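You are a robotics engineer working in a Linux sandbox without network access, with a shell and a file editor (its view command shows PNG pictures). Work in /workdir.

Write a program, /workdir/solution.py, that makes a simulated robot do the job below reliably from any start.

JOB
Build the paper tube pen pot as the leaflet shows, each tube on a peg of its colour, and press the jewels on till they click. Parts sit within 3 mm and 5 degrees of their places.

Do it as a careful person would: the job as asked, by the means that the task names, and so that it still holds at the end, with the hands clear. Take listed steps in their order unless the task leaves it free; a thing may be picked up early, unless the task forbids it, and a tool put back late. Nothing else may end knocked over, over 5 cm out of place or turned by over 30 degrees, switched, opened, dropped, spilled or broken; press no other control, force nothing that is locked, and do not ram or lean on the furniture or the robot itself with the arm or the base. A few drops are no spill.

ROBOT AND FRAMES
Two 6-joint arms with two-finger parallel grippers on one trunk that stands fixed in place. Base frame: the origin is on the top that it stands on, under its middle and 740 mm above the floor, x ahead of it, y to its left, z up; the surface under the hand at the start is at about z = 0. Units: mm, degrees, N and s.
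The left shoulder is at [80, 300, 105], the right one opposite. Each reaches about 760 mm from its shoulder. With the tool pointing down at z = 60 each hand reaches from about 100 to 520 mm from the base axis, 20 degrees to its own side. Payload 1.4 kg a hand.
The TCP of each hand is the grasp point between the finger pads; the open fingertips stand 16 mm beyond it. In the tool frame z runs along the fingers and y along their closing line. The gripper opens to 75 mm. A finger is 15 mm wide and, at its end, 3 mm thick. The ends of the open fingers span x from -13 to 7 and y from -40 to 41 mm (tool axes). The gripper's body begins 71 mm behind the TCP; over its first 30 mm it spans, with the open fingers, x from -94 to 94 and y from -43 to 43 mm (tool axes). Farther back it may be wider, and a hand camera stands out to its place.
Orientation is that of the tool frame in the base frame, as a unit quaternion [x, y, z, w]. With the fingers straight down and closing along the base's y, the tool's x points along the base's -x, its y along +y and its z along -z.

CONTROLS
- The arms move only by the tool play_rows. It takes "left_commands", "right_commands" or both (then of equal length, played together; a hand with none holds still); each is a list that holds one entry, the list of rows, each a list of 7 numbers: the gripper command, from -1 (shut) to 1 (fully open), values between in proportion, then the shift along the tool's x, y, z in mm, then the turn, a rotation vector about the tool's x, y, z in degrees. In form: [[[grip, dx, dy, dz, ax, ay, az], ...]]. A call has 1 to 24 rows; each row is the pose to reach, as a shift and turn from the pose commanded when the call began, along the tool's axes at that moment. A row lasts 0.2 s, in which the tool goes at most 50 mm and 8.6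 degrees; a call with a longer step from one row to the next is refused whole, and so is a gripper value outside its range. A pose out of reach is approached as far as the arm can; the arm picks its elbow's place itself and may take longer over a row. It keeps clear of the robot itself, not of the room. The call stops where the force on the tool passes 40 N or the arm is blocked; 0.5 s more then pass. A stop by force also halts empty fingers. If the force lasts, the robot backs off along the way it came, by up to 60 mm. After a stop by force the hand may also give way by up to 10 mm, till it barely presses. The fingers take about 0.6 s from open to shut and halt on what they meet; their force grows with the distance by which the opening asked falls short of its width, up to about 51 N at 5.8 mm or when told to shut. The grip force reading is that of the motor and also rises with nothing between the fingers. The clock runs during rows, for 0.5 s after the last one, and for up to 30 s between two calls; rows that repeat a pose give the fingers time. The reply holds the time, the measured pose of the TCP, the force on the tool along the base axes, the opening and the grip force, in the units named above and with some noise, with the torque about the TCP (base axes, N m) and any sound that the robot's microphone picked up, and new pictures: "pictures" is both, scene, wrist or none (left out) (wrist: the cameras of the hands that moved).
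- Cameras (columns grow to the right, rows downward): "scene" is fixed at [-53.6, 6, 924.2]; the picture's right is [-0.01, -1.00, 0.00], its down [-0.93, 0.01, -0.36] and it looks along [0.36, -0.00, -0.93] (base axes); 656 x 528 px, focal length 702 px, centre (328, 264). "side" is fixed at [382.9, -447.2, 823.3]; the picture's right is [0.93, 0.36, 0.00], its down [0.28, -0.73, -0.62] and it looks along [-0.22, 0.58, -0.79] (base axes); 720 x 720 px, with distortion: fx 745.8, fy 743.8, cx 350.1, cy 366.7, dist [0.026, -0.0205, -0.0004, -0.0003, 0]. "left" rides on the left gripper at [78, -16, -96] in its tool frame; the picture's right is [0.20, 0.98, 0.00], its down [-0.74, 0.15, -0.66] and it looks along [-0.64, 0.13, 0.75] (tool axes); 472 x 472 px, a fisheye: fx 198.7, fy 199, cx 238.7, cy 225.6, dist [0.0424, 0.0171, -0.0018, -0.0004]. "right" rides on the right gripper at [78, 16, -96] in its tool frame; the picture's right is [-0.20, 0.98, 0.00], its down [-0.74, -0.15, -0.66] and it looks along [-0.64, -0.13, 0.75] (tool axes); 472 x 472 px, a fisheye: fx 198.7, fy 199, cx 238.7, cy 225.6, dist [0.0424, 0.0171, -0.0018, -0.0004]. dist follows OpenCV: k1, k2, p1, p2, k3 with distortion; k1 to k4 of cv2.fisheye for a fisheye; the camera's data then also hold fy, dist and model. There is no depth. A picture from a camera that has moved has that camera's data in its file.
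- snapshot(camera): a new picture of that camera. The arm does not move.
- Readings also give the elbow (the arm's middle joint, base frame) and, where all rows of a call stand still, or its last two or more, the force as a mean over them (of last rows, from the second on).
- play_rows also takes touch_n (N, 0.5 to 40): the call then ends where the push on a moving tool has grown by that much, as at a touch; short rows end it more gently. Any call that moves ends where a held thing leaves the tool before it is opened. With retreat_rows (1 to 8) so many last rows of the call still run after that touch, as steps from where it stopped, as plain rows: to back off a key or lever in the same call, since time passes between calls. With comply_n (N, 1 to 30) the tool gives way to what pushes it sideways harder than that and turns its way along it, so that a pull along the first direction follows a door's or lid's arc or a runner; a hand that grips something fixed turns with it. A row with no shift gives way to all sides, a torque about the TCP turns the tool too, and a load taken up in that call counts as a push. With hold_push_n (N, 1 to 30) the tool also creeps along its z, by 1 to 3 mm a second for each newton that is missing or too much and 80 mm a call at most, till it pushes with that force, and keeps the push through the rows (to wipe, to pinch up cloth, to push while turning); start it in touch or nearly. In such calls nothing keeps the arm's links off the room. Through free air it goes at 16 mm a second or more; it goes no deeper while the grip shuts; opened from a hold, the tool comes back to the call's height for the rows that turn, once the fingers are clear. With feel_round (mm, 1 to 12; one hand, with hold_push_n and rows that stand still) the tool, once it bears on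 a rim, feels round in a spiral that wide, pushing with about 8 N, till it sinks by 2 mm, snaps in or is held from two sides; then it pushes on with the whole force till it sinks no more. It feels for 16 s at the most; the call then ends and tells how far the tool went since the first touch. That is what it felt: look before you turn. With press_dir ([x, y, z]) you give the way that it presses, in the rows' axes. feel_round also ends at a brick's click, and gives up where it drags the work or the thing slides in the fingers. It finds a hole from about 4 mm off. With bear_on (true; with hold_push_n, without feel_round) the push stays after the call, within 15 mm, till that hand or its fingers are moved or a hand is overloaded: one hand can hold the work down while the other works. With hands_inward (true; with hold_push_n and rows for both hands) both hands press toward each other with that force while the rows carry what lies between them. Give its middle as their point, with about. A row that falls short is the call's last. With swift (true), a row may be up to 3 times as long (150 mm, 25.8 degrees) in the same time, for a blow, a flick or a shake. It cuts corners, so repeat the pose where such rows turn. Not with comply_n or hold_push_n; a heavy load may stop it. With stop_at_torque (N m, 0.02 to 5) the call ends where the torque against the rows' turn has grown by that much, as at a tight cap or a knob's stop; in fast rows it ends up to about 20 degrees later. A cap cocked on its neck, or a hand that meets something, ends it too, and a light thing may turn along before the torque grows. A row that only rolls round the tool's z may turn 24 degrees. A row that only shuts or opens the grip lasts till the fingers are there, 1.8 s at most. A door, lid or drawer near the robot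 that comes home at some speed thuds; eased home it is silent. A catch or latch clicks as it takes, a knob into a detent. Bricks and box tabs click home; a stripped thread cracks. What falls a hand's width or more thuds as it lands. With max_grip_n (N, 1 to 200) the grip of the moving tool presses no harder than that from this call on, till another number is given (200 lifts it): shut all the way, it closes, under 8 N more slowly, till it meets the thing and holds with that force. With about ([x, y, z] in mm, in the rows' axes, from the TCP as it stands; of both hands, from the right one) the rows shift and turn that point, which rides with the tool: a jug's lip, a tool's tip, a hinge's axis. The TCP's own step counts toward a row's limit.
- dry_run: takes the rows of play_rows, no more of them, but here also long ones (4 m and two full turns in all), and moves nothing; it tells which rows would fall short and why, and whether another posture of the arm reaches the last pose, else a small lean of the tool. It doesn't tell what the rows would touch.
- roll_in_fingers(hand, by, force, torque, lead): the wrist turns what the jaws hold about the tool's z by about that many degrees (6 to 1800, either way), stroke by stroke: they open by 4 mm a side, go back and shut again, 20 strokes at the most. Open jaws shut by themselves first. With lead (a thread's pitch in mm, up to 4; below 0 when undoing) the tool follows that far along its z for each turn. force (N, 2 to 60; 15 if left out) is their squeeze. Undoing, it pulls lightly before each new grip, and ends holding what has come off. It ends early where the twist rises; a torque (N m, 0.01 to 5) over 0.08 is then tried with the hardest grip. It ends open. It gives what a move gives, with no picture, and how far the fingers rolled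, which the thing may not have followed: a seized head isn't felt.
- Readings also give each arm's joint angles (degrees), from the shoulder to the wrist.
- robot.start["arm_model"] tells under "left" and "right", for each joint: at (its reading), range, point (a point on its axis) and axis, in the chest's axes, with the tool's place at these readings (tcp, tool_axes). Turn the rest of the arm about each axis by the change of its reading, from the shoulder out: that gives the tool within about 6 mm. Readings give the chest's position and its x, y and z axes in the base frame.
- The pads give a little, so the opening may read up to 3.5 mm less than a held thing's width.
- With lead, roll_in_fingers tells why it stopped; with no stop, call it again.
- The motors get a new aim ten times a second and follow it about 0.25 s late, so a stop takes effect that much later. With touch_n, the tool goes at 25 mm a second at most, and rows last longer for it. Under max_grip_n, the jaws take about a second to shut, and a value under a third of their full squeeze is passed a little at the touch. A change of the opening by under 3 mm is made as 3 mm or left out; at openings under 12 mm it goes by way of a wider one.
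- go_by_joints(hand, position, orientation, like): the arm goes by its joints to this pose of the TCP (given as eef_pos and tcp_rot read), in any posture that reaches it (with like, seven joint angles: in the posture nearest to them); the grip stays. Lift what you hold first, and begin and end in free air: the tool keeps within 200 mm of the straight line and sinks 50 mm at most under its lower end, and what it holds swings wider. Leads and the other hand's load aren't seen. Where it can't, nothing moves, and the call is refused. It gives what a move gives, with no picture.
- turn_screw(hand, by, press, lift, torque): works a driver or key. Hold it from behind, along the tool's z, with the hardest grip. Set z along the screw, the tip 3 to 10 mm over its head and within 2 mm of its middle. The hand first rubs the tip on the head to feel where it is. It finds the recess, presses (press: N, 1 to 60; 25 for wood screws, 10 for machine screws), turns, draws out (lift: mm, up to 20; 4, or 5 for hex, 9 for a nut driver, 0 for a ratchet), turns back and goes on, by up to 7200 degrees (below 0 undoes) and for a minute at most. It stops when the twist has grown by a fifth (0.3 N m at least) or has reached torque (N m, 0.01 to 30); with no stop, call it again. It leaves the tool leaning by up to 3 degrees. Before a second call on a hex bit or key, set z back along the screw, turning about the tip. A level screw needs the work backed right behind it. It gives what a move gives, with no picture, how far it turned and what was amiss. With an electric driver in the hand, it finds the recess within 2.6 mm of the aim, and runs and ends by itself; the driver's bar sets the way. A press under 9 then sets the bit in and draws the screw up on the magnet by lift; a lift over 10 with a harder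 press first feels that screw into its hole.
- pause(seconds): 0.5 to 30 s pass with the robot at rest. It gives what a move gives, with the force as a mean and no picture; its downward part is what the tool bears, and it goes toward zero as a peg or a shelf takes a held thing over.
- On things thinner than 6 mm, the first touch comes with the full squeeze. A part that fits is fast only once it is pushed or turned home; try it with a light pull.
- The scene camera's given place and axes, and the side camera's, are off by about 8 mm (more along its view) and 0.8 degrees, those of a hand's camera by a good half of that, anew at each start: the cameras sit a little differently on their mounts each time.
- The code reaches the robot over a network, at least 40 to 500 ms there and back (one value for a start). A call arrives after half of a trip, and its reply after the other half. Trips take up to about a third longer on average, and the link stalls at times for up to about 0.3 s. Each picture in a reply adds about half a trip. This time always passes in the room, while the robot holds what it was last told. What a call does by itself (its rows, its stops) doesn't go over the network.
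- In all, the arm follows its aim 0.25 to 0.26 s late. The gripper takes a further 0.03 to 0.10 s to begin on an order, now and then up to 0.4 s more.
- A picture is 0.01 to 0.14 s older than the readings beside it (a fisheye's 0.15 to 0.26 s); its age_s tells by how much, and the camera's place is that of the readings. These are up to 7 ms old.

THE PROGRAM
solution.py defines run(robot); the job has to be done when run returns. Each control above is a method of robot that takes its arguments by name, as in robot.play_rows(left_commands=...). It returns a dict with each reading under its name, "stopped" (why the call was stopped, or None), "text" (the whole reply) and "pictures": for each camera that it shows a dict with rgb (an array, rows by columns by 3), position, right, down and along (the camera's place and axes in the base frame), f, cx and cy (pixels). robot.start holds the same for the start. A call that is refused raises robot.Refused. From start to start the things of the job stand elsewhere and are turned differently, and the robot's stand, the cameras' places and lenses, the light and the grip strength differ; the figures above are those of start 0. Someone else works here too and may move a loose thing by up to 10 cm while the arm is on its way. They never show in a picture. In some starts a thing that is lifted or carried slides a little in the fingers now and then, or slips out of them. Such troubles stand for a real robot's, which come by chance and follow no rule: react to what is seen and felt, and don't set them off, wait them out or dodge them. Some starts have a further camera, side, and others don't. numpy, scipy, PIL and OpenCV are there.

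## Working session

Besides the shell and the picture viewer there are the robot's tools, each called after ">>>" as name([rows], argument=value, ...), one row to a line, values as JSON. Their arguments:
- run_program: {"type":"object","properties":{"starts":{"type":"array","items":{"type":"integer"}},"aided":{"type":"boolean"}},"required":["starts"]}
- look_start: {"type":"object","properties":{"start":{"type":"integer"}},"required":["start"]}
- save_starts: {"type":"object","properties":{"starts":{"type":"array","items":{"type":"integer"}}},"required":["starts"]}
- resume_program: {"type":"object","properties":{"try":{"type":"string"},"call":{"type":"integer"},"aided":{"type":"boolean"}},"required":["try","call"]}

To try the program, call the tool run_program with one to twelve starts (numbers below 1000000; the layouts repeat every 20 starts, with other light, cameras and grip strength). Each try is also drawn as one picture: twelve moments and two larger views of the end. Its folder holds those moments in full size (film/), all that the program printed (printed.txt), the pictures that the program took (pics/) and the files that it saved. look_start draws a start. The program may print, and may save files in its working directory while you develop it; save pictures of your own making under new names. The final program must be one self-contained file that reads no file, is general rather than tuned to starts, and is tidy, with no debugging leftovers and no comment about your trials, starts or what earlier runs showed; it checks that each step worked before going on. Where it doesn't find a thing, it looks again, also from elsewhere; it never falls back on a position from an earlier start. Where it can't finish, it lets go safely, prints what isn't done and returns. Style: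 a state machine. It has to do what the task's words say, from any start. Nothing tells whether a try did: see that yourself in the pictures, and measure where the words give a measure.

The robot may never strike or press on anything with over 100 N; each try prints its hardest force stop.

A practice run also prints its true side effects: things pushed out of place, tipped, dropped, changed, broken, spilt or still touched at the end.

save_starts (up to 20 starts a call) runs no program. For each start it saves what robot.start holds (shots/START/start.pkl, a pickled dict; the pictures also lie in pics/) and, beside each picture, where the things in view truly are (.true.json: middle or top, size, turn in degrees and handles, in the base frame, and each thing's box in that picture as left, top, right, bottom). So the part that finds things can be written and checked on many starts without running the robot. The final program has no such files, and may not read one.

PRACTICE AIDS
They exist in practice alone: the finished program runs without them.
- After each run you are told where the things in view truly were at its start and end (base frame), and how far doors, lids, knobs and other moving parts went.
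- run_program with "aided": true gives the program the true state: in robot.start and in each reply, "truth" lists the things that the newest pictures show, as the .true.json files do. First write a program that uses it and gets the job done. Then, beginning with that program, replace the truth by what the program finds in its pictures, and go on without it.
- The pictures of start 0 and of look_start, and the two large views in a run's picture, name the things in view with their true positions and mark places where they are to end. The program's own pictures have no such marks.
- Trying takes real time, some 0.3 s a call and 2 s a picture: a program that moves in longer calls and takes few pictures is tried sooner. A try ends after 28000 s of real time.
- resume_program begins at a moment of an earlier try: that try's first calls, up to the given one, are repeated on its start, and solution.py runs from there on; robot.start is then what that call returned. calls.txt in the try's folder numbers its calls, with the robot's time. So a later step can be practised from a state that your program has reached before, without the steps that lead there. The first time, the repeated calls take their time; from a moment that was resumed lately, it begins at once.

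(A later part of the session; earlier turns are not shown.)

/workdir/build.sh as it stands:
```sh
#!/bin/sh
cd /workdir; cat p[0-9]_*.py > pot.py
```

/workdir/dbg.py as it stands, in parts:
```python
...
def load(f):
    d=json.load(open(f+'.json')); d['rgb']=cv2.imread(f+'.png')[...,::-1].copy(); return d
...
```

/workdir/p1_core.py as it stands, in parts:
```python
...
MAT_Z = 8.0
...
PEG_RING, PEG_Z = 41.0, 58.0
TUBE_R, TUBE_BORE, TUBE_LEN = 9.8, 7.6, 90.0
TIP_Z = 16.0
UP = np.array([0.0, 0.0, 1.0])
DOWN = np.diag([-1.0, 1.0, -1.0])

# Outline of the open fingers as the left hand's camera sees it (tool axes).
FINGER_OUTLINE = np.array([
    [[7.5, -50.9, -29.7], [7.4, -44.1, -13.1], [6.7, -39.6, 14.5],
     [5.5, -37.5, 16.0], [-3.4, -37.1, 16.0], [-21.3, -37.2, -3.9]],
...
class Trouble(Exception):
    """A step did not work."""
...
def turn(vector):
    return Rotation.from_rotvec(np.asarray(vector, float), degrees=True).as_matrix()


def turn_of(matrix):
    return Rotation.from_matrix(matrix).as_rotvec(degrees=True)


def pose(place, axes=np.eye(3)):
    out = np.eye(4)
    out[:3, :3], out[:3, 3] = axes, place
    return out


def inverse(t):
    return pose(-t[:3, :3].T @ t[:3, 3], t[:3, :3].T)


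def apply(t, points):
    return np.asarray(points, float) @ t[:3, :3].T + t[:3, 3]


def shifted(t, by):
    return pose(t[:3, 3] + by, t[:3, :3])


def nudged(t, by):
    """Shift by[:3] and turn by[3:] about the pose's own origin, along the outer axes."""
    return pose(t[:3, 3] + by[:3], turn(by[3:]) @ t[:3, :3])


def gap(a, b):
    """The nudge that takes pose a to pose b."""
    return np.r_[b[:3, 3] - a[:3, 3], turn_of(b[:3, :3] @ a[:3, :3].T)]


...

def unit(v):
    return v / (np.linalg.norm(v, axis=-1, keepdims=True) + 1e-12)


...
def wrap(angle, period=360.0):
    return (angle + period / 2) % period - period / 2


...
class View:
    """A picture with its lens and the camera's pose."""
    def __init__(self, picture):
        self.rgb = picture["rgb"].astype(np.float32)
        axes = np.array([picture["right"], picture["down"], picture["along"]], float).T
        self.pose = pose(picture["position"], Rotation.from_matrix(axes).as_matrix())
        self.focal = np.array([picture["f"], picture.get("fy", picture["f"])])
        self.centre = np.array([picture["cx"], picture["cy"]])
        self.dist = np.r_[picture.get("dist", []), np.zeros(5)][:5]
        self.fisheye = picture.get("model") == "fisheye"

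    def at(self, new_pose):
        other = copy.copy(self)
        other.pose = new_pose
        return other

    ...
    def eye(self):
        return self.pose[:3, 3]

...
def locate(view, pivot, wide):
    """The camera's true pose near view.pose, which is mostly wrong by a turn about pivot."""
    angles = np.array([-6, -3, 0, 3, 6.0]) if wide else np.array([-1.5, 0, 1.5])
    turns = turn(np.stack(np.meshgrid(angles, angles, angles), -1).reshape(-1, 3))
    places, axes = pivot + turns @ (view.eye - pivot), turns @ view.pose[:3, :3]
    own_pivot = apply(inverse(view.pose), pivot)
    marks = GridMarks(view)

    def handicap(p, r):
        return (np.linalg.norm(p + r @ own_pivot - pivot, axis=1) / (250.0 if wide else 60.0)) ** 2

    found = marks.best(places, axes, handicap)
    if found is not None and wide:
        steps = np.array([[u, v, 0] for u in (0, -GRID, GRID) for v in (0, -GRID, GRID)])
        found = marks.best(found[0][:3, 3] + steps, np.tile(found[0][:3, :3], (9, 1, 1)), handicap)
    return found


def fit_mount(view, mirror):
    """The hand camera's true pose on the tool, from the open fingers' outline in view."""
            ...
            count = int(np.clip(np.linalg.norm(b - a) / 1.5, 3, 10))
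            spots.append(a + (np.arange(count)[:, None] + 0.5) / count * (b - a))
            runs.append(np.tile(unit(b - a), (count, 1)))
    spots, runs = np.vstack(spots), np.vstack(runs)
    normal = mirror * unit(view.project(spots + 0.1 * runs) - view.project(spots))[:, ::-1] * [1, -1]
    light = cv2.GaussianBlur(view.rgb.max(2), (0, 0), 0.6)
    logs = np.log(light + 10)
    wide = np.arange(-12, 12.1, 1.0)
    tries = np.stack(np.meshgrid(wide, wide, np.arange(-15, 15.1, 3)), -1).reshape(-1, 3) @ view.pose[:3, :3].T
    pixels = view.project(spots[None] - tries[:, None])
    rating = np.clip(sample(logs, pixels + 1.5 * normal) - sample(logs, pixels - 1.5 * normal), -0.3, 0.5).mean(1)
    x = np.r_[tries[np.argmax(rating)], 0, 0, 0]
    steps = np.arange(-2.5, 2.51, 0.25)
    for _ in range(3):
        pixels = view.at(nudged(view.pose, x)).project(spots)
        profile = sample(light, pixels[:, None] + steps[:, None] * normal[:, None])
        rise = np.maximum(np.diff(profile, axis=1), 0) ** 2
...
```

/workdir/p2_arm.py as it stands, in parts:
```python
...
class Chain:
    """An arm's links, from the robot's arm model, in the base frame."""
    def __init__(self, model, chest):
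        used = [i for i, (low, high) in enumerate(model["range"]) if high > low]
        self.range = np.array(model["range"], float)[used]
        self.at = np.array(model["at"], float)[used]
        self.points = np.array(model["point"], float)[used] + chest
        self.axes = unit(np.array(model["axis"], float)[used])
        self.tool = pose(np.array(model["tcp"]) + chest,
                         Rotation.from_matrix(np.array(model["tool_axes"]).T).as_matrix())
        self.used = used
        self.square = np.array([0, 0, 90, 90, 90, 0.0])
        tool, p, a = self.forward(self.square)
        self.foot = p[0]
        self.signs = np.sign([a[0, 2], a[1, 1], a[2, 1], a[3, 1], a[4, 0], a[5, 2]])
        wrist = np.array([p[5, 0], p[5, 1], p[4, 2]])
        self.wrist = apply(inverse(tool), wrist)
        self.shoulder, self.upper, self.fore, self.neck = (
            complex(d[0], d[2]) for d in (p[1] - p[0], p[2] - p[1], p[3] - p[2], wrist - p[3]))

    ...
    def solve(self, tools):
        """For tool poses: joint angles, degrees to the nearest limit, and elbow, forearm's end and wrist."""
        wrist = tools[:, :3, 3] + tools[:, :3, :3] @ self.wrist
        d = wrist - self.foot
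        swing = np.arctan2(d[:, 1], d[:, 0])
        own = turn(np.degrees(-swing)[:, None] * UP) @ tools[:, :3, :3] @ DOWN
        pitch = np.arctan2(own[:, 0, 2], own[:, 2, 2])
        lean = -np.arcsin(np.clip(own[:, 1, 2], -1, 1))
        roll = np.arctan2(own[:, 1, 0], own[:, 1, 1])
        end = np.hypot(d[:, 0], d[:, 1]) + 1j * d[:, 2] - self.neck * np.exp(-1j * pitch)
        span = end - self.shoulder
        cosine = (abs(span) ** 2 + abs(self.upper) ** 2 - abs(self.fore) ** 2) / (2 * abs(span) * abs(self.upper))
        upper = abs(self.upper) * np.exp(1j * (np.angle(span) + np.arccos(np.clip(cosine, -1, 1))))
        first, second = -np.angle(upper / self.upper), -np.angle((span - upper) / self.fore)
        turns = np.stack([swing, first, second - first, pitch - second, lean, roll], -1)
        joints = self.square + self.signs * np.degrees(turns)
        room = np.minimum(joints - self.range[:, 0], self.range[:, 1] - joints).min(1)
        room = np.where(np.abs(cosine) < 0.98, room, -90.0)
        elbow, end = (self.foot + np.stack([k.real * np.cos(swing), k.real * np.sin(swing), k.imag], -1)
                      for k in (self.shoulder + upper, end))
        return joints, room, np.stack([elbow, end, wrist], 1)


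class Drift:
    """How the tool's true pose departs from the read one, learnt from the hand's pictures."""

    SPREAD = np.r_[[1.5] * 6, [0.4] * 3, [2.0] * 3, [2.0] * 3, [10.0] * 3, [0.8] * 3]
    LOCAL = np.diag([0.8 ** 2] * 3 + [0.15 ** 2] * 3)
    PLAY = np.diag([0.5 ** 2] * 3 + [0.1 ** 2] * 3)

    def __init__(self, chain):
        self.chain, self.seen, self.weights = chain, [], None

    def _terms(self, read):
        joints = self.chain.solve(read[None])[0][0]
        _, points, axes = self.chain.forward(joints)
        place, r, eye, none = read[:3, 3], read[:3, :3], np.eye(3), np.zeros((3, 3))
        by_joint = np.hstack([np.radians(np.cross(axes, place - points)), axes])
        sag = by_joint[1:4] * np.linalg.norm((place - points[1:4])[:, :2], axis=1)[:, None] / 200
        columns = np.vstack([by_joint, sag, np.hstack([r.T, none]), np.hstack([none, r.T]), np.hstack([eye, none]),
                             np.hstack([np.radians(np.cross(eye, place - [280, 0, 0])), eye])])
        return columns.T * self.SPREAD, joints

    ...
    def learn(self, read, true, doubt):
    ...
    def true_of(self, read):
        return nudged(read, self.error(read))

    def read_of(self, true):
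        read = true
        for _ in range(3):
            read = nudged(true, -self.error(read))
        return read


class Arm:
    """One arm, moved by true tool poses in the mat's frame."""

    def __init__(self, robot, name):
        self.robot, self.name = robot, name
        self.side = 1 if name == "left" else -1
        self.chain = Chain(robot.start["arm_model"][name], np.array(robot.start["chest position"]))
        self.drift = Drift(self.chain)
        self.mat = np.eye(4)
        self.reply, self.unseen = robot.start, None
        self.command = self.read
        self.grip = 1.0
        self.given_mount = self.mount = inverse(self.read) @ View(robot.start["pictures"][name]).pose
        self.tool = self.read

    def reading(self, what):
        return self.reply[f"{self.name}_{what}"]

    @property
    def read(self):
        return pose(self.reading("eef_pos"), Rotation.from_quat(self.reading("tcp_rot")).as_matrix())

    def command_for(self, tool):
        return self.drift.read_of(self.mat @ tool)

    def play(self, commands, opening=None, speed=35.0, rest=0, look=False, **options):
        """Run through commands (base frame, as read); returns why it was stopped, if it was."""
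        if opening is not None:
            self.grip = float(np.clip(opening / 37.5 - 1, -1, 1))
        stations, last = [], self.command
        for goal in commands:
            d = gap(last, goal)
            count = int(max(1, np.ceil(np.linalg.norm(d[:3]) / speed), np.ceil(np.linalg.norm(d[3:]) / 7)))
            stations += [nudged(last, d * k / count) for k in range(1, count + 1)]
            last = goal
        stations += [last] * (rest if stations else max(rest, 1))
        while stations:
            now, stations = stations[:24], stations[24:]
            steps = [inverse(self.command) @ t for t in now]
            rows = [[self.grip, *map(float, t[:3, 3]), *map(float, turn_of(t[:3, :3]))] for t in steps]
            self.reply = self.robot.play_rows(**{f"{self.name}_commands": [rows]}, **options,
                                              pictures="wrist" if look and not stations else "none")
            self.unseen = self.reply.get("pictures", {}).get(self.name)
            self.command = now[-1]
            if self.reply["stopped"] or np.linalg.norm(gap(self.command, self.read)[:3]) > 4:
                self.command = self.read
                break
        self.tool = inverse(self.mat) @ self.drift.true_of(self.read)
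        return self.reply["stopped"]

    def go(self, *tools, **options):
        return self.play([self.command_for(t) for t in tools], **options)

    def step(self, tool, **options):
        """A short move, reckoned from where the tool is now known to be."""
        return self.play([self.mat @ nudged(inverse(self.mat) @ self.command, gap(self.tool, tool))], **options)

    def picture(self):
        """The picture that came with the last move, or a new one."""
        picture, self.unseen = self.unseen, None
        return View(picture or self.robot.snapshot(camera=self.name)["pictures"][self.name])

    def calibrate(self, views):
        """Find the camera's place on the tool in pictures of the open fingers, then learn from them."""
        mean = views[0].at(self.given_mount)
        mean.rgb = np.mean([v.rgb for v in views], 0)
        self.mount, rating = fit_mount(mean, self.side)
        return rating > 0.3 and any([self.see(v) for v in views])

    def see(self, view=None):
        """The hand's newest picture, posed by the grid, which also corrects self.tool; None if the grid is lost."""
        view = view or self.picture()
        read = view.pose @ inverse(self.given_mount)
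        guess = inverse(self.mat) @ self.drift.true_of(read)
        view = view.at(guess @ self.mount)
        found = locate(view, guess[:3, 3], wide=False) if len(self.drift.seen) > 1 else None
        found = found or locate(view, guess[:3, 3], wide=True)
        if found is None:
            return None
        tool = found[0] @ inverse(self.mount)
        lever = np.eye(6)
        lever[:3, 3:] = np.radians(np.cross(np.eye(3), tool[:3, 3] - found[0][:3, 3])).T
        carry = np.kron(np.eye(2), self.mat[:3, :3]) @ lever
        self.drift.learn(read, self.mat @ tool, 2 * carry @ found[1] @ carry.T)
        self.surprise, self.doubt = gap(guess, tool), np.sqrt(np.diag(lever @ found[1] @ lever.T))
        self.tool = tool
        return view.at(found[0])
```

View /workdir/v/a.png

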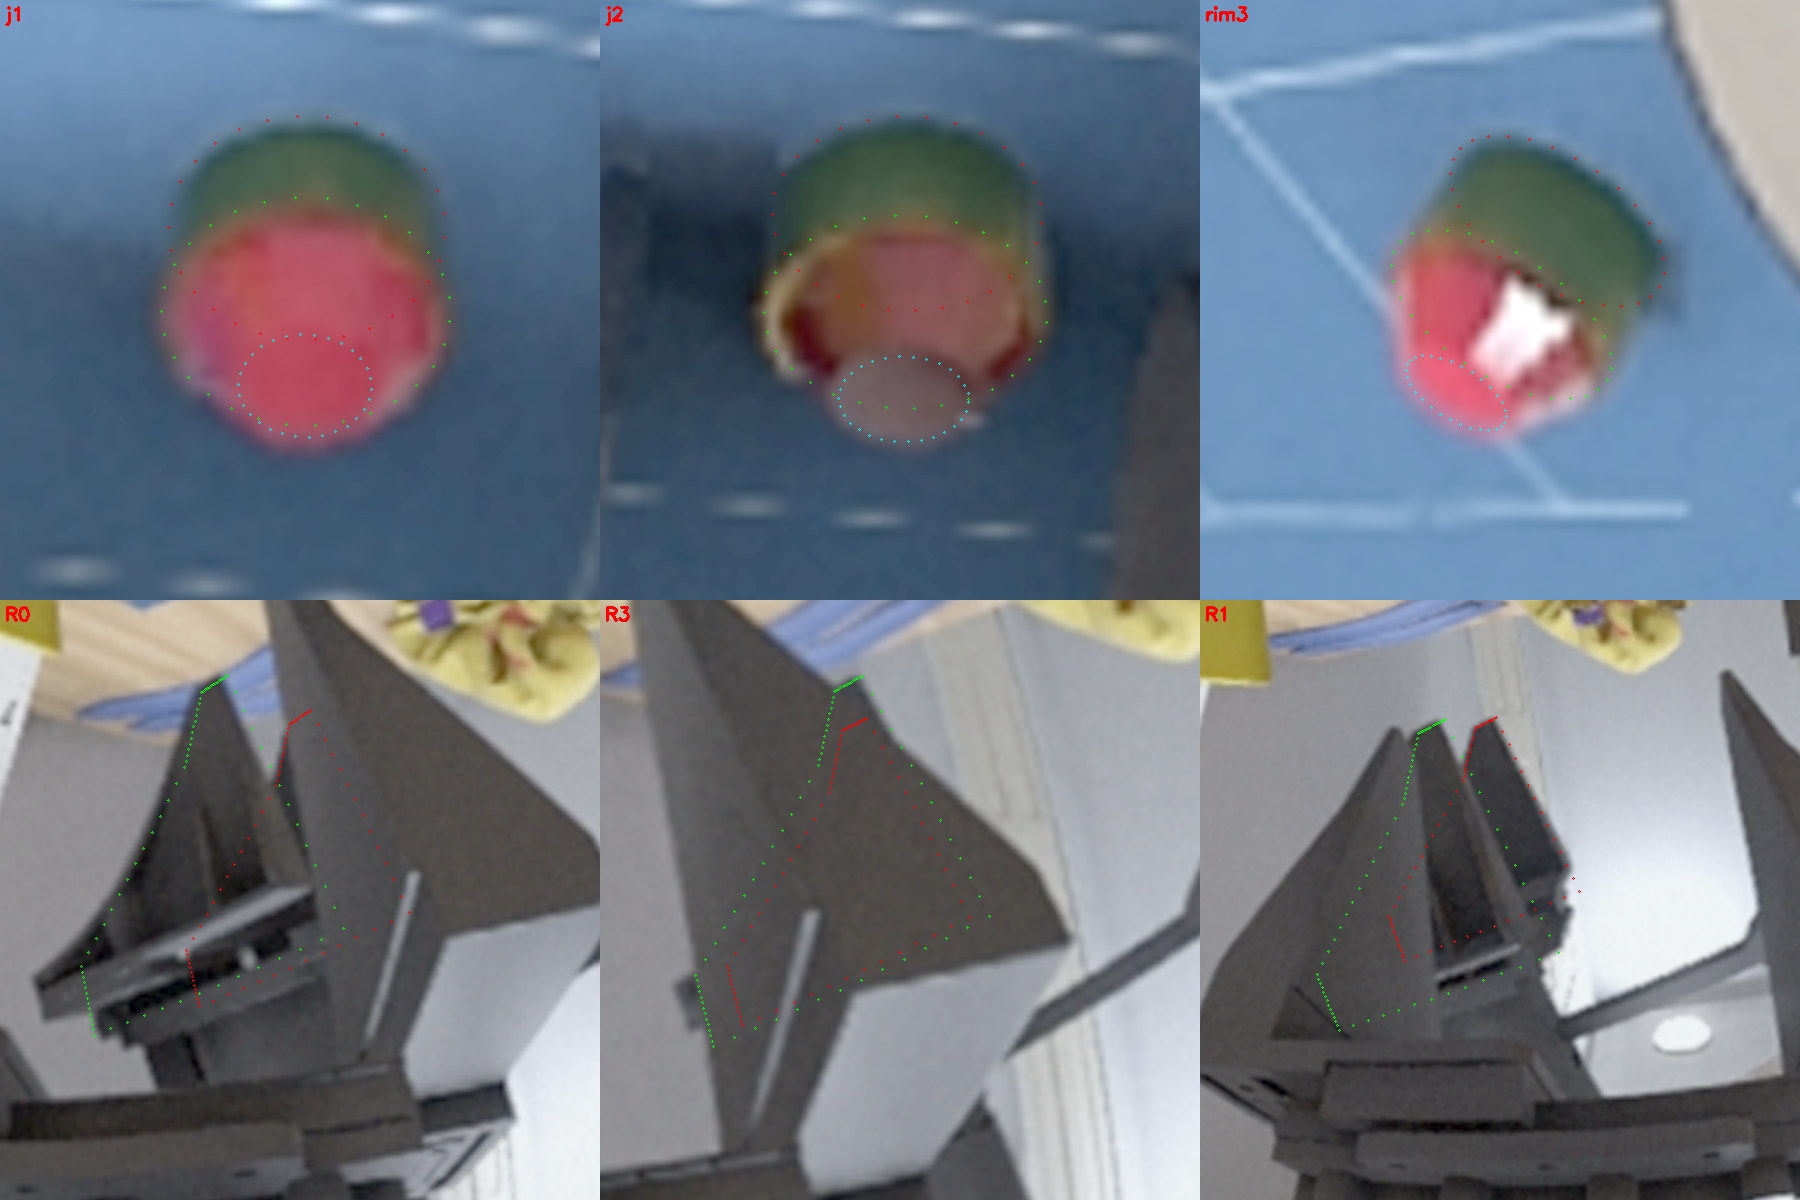

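```bash
cd /workdir
python3 - <<'E'
s=open('p1_core.py').read()
s=s.replace('''TUBE_R, TUBE_BORE, TUBE_LEN = 9.8, 7.6, 90.0
TIP_Z = 16.0
''','''TUBE_R, TUBE_BORE, TUBE_LEN = 9.8, 7.6, 90.0
RIM_R, RIM_HOLE, RIM_HIGH, RIM_COLLAR = 51.6, 27.4, 18.0, 12.0
STUD_RING, STUD_R, STUD_HIGH = 40.0, 2.8, 5.0
CARD_HALF, CARD_THICK, CARD_LEN = 25.0, 3.0, 120.0
JEWEL_R, JEWEL_COLLAR, JEWEL_TABLE, JEWEL_HIGH = 8.8, 9.0, 4.5, 16.0
LEAFLET_U, LEAFLET_SLOPE = 238.0, 61.0

''')
s=s.replace('''# Outline of the open''','''# A finger's sections along the tool's z: (z, x of its flared edge, thickness).
FINGER = np.array([[-54, -92, 27], [-42, -75, 20], [-29, -54, 13], [-13, -32, 6.5], [-4, -21.5, 5], [16, -4.5, 2.5]])
FINGER_FRONT = 7.2
# Outline of the open''')
s=s.replace('''def pose(place, axes=np.eye(3)):
    out = np.eye(4)
    out[:3, :3], out[:3, 3] = axes, place
    return out
''','''def pose(place=(0, 0, 0), axes=np.eye(3)):
    """A 4 x 4 pose, or a stack of them."""
    out = np.zeros(np.broadcast_shapes(np.shape(place)[:-1], np.shape(axes)[:-2]) + (4, 4))
    out[..., :3, :3], out[..., :3, 3], out[..., 3, 3] = axes, place, 1
    return out
''')
s=s.replace('''    return np.asarray(points, float) @ t[:3, :3].T + t[:3, 3]
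''','''    place = t[:3, 3] if t.ndim == 2 else t[..., None, :3, 3]
    return np.asarray(points, float) @ np.swapaxes(t[..., :3, :3], -1, -2) + place
''')
s=s.replace('''    return pose(t[:3, 3] + by, t[:3, :3])
''','''    return pose(t[..., :3, 3] + by, t[..., :3, :3])
''')
s=s.replace('''    return pose(t[:3, 3] + by[:3], turn(by[3:]) @ t[:3, :3])
''','''    return pose(t[:3, 3] + by[..., :3], turn(by[..., 3:]) @ t[:3, :3])
''')
s=s.replace('''def unit(v):''','''def spun(angles):
    """Poses turned about z by these angles."""
    return pose(axes=turn(np.multiply.outer(angles, UP)))


def grid(*axes):
    return np.stack(np.meshgrid(*axes, indexing="ij"), -1).reshape(-1, len(axes)).astype(float)


def length(v):
    return np.linalg.norm(v, axis=-1)


def unit(v):''')
s=s.replace("turn(np.stack(np.meshgrid(angles, angles, angles), -1).reshape(-1, 3))","turn(grid(angles, angles, angles))")
s=s.replace("np.stack(np.meshgrid(wide, wide, np.arange(-15, 15.1, 3)), -1).reshape(-1, 3)","grid(wide, wide, np.arange(-15, 15.1, 3))")
open('p1_core.py','w').write(s)

s=open('p2_arm.py').read()
s=s.replace('''        """For tool poses: joint angles, degrees to the nearest limit, and elbow, forearm's end and wrist."""''','''        """For tool poses: the joint angles (nan if too far), and the points that the arm's links run through."""''')
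s=s.replace('''        room = np.minimum(joints - self.range[:, 0], self.range[:, 1] - joints).min(1)
        room = np.where(np.abs(cosine) < 0.98, room, -90.0)
        elbow, end = (self.foot + np.stack([k.real * np.cos(swing), k.real * np.sin(swing), k.imag], -1)
                      for k in (self.shoulder + upper, end))
        return joints, room, np.stack([elbow, end, wrist], 1)
''','''        joints[np.abs(cosine) > 0.985] = np.nan
        centre = np.hypot(d[:, 0], d[:, 1]) + 1j * d[:, 2]
        flat = np.stack([0 * end - 40j, 0 * end + self.shoulder, self.shoulder + upper, end, centre,
                         centre + 60 * np.exp(-1j * pitch)], 1)
        return joints, self.foot + np.stack([flat.real * np.cos(swing)[:, None], flat.real * np.sin(swing)[:, None],
                                             flat.imag], -1)

    def room(self, joints):
        """Degrees to the nearest joint limit."""
        return np.nan_to_num(np.minimum(joints - self.range[:, 0], self.range[:, 1] - joints).min(-1), nan=-90.0)
''')
s=s.replace("        self.used = used\n","")
s=s.replace("        joints = self.chain.solve(read[None])[0][0]\n","        joints = np.nan_to_num(self.chain.solve(read[None])[0][0], nan=45.0)\n")
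i=s.index('class Arm:')
s=s[:i]+'''class Arm:
    """One arm, moved by true tool poses in the mat's frame."""

    def __init__(self, robot, name, mat):
        self.robot, self.name, self.mat = robot, name, mat
        self.side = 1 if name == "left" else -1
        self.chain = Chain(robot.start["arm_model"][name], np.array(robot.start["chest position"]))
        self.drift = Drift(self.chain)
        self.foot = apply(inverse(mat), self.chain.foot)
        self.reply, self.unseen = robot.start, None
        self.grip = 1.0
        self.given_mount = self.mount = inverse(self.read) @ View(robot.start["pictures"][name]).pose
        self.tool = inverse(mat) @ self.read

    def reading(self, what):
        return self.reply[f"{self.name}_{what}"]

    @property
    def read(self):
        return pose(self.reading("eef_pos"), Rotation.from_quat(self.reading("tcp_rot")).as_matrix())

    @property
    def opening(self):
        return self.reading("opening")

    def posture(self, tools):
        """For true tool poses: degrees to the nearest joint limit, the roll, and the links' points."""
        joints, links = self.chain.solve(self.mat @ tools)
        read, true = self.chain.solve(np.array([self.read, self.mat @ self.tool]))[0]
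        joints += np.clip(np.nan_to_num(read - true), -7, 7)
        return self.chain.room(joints), joints[:, 5], apply(inverse(self.mat), links)

    def play(self, goals, opening=None, speed=35.0, rest=1, look=True, **options):
        """Run through goals (poses as read); returns why it ended early, if it did."""
        if opening is not None:
            self.grip = float(np.clip(opening / 37.5 - 1, -1, 1))
        stations, last = [], self.read
        for goal in goals:
            d = gap(last, goal)
            count = int(max(1, np.ceil(length(d[:3]) / speed), np.ceil(length(d[3:]) / 7)))
            stations += [nudged(last, d * k / count) for k in range(1, count + 1)]
            last = goal
        stations += [last] * rest
        why, command = None, self.read
        while stations and not why:
            now, stations = stations[:24], stations[24:]
            steps = inverse(command) @ np.array(now)
            rows = [[self.grip, *map(float, t[:3, 3]), *map(float, turn_of(t[:3, :3]))] for t in steps]
            self.reply = self.robot.play_rows(**{f"{self.name}_commands": [rows]}, **options,
                                              pictures="wrist" if look and not stations else "none")
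            self.unseen = self.reply.get("pictures", {}).get(self.name)
            command, why = now[-1], self.reply["stopped"]
            if not why and "hold_push_n" not in options and length(gap(command, self.read)[:3]) > 9:
                why = "the arm fell short"
        self.tool = inverse(self.mat) @ self.drift.true_of(self.read)
        return why

    def go(self, tools, **options):
        """Move through true poses, beginning from where the tool is now known to be."""
        odd = gap(self.drift.read_of(self.mat @ self.tool), self.read)
        fades = [np.exp(-length(t[:3, 3] - self.tool[:3, 3]) / 60) for t in tools]
        return self.play([nudged(self.drift.read_of(self.mat @ t), odd * k) for t, k in zip(tools, fades)], **options)

    def picture(self):
        """The picture that came with the last move, or a new one."""
        picture, self.unseen = self.unseen, None
        return View(picture or self.robot.snapshot(camera=self.name)["pictures"][self.name])

    def calibrate(self, views):
        """Find the camera's place on the tool in pictures of the open fingers."""
        mean = views[0].at(self.given_mount)
        mean.rgb = np.mean([v.rgb for v in views], 0)
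        mount, rating = fit_mount(mean, self.side)
        if rating > 0.25:
            self.mount = mount
        return rating > 0.25

    def see(self, view=None):
        """A picture of the hand's camera, posed by the mat's grid, which also corrects self.tool."""
        view = view or self.picture()
        read = view.pose @ inverse(self.given_mount)
        tool = guess = inverse(self.mat) @ self.drift.true_of(read)
        view = view.at(guess @ self.mount)
        trained = len(self.drift.seen) > 2
        found = locate(view, guess[:3, 3], wide=not trained)
        if found is not None:
            tool = found[0] @ inverse(self.mount)
            lever = np.eye(6)
            lever[:3, 3:] = np.radians(np.cross(np.eye(3), tool[:3, 3] - found[0][:3, 3])).T
            carry = np.kron(np.eye(2), self.mat[:3, :3]) @ lever
            doubt = 2 * carry @ found[1] @ carry.T
            if trained and length(gap(guess, tool)[:3]) > 15:
                tool, found = guess, None
            else:
                self.drift.learn(read, self.mat @ tool, doubt)
                trust = np.linalg.solve(2 * lever @ found[1] @ lever.T + Drift.GUESS, gap(guess, tool))
                tool = nudged(guess, Drift.GUESS @ trust) if trained else tool
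        self.tool = tool
        view = view.at(tool @ self.mount)
        view.tool, view.opening, view.sure = tool, self.opening, found is not None
        return view
'''
s=s.replace('''    PLAY = np.diag([0.5 ** 2] * 3 + [0.1 ** 2] * 3)
''','''    PLAY = np.diag([0.5 ** 2] * 3 + [0.1 ** 2] * 3)
    GUESS = np.diag([1.5 ** 2] * 3 + [0.4 ** 2] * 3)
''')
open('p2_arm.py','w').write(s)
s=open('p1_core.py').read()
s=s.replace('''        self.fisheye = picture.get("model") == "fisheye"
''','''        self.fisheye = picture.get("model") == "fisheye"
        self.tool, self.opening, self.sure = None, 0.0, True
''')
open('p1_core.py','w').write(s)
E
cat > p4_space.py <<'E'


# ---------------------------------------------------------------- free space

def finger_at(z):
    return np.interp(z, FINGER[:, 0], FINGER[:, 1]), np.interp(z, FINGER[:, 0], FINGER[:, 2])


def hand_balls(opening, camera):
    """The hand as balls (x, y, z, radius) in the tool's frame: finely, and in a few big ones."""
    fine = []
    for z in (16, 11, 6, 1, -4, -10, -16, -23, -30, -38, -46, -54):
        back, thick = finger_at(z)
        xs = np.linspace(back, FINGER_FRONT, int((FINGER_FRONT - back) / (5.0 if z > -12 else 9.0)) + 2)
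        faces = [s * (opening / 2 + t) for s in (1, -1) for t in (0, thick)]
        fine.append(grid(xs, faces, [z], [np.clip(-z / 12, 0, 3)]))
    wide = max(43.0, opening / 2 + 28) - 9
    fine.append(grid(np.linspace(-85, -1, 7), np.linspace(-wide, wide, 7), [-65], [14]))
    big = np.array([[-43, 0, -100, 42], [-43, 0, -135, 40], [*camera + [5, 0, -3], 25]]
                   + [[*k * camera + (1 - k) * np.array([-12, 0, -125]), 12] for k in (0.2, 0.4, 0.6, 0.8)])
    coarse = [grid([-78, -8], [-wide + 5, 0, wide - 5], [-62], [22]), grid([-6], [-opening / 2, opening / 2], [0], [18])]
    return np.vstack(fine + [big]), np.vstack(coarse + [big])


def link_balls(links):
    """An arm as balls, from its links' points: foot and upper arm (8), then forearm and wrist."""
    foot, shoulder, elbow, end, wrist, knuckle = np.moveaxis(links, -2, 0)
    balls = [(foot, 46)] + [(shoulder + k * (elbow - shoulder), r)
                            for k, r in zip(np.linspace(0, 1, 7), (46, 40, 38, 38, 38, 46, 52))]
    balls += [(elbow + k * (end - elbow), 48) for k in np.linspace(0.2, 1, 5)] + [(wrist, 45), (knuckle, 42)]
    return np.stack([np.concatenate([p, np.full(p.shape[:-1] + (1,), r)], -1) for p, r in balls], -2)


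def carried(tools, balls):
    places = apply(tools, balls[:, :3])
    return np.concatenate([places, np.broadcast_to(balls[:, 3:], places.shape[:-1] + (1,))], -1)


def between(a, b):
    """The least gap between two sets of balls, for each of a stack of them."""
    a, b = a[..., :, None, :], b[..., None, :, :]
    return (length(a[..., :3] - b[..., :3]) - a[..., 3] - b[..., 3]).min((-1, -2))


def post_gaps(points, posts):
    """The distance to the nearest post. A post stands on a stretch: (u, v, u, v, radius, top)."""
    points = points.astype(np.float32)
    out = np.full(points.shape[:-1], 99.0, np.float32)
    for u0, v0, u1, v1, radius, top in np.float32(posts):
        near = ((points[..., 2] < top + 70) & (np.abs(points[..., 0] - (u0 + u1) / 2) < abs(u1 - u0) / 2 + radius + 70)
                & (np.abs(points[..., 1] - (v0 + v1) / 2) < abs(v1 - v0) / 2 + radius + 70))
        u, v, z = (points[near] - np.float32([u0, v0, top])).T
        k = np.clip((u * (u1 - u0) + v * (v1 - v0)) / ((u1 - u0) ** 2 + (v1 - v0) ** 2 + 1e-6), 0, 1)
        aside = np.hypot(u - k * (u1 - u0), v - k * (v1 - v0)) - radius
        out[near] = np.minimum(out[near], np.hypot(np.maximum(aside, 0), np.maximum(z, 0))
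                               + np.minimum(np.maximum(aside, z), 0))
    return out


class Space:
    """What one arm has to keep clear of, with what it holds."""

    def __init__(self, arm, other, posts, opening, load=None):
        self.arm, self.posts = arm, posts
        self.fine, self.coarse = hand_balls(opening, arm.mount[:3, 3])
        self.load = np.zeros((0, 4)) if load is None else load
        self.trunk = inverse(arm.mat)[:2, 3]
        self.other = np.vstack([link_balls(other.posture(other.tool[None])[2][0]),
                                carried(other.tool, hand_balls(other.opening, other.mount[:3, 3])[1])])

    def clearance(self, tools):
        """The least gap in mm for each tool pose, less a margin to the robot itself; and the joints' room."""
        room, _, links = self.arm.posture(tools)
        out = np.full(len(tools), -99.0)
        fit = room > -15
        if fit.any():
            tools, links = tools[fit], link_balls(links[fit])
            hand = carried(tools, np.vstack([self.coarse, self.load[::3]]))
            balls = np.concatenate([carried(tools, np.vstack([self.fine, self.load])), links[:, 4:]], 1)
            slope = np.radians(LEAFLET_SLOPE)
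            leaflet = (LEAFLET_U - balls[..., 0]) * np.sin(slope) + balls[..., 2] * np.cos(slope)
            things = np.minimum(np.minimum(post_gaps(balls[..., :3], self.posts), leaflet), balls[..., 2] - MAT_Z + 3)
            whole = np.concatenate([hand, links[:, 3:]], 1)
            trunk = post_gaps(whole[..., :3], [[*self.trunk, *self.trunk, r, top] for r, top in ((52, 115), (24, 900))])
            body = np.minimum.reduce([between(hand, links[:, :8]), between(whole, self.other) - 12,
                                      (trunk - whole[..., 3]).min(1) - 6])
            out[fit] = np.minimum((things - balls[..., 3]).min(1), body - 6)
        return out, room

    def _polar(self, tool):
        d = tool[:3, 3] - self.arm.foot * [1, 1, 0]
        ahead = -np.degrees(np.arctan2(self.arm.mat[1, 0], self.arm.mat[0, 0]))
        swing = ahead + wrap(np.degrees(np.arctan2(d[1], d[0])) - ahead)
        own = Rotation.from_matrix(turn(-swing * UP) @ tool[:3, :3] @ DOWN)
        return np.r_[swing, np.hypot(d[0], d[1]), d[2], own.as_euler("ZYX", degrees=True)]

    def tools_at(self, polar):
        """Tool poses from (swing, reach, height, heading off the swing, minus pitch, lean)."""
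        swing = spun(polar[:, 0])
        own = pose(polar[:, [1, 1, 2]] * [1, 0, 1], Rotation.from_euler("ZYX", polar[:, 3:], degrees=True).as_matrix() @ DOWN)
        return shifted(swing @ own, self.arm.foot * [1, 1, 0])

    def _leg(self, a, b, step):
        size = np.abs(b - a) * [np.radians(max(a[1], b[1])), 1, 1, 2.2, 2.2, 2.2]
        count = int(max(length(size[:3]), length(size[3:])) / step) + 1
        return self.tools_at(a + np.arange(1, count + 1)[:, None] / count * (b - a))

    def route(self, goal, margin=8.0):
        """Tool poses that lead clear of everything from where the tool is to goal."""
        start, end = self._polar(self.arm.tool), self._polar(goal)
        gaps, rooms = self.clearance(np.array([self.arm.tool, goal]))
        if rooms[1] < 0:
            raise Trouble("that place is out of reach")
        tight, cramped = np.minimum(gaps - 1, margin), min(rooms.min() - 0.5, 2)
        ways = [[start, end]]
        for rise, pitch in grid([0, 15, 30, 50, 75, 105], [0, 12, 24]):
            top = max(start[2], end[2]) + rise
            ways.append([start] + [np.r_[c[:2], top, c[3], c[4] - pitch, c[5]] for c in (start, end)] + [end])
        chance = np.random.default_rng(0)
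        for spread in np.linspace(0.4, 1.6, 300):
            jolts = chance.normal(size=(3, 6)) * [8, 35, 35, 20, 10, 0] * spread + [0, 0, 25, 0, -8, 0]
            ways.append([start, start + jolts[0] * 0.6, (start + end) / 2 + jolts[1], end + jolts[2] * 0.6, end])
        for way in ways:
            for i, (a, b) in enumerate(zip(way[:-1], way[1:])):
                tools = self._leg(a, b, 9.0)
                need = np.full(len(tools), margin)
                for k, leg in ((0, 0), (1, len(way) - 2)):
                    if i == leg:
                        off = length(tools[:, :3, 3] - (self.arm.tool, goal)[k][:3, 3])
                        need = np.minimum(need, tight[k] + 0.4 * np.maximum(off - 30, 0))
                gaps, rooms = self.clearance(tools)
                if (gaps < need).any() or rooms.min() < cramped:
                    break
            else:
                legs = [self._leg(a, b, 30.0) for a, b in zip(way[:-1], way[1:]) if np.abs(a - b).max() > 0.1]
                return [t for leg in legs for t in (*leg, leg[-1])]
        raise Trouble("there is no free way")
E
./build.sh && python3 -c "import pot"
```

```text
(no output)
```

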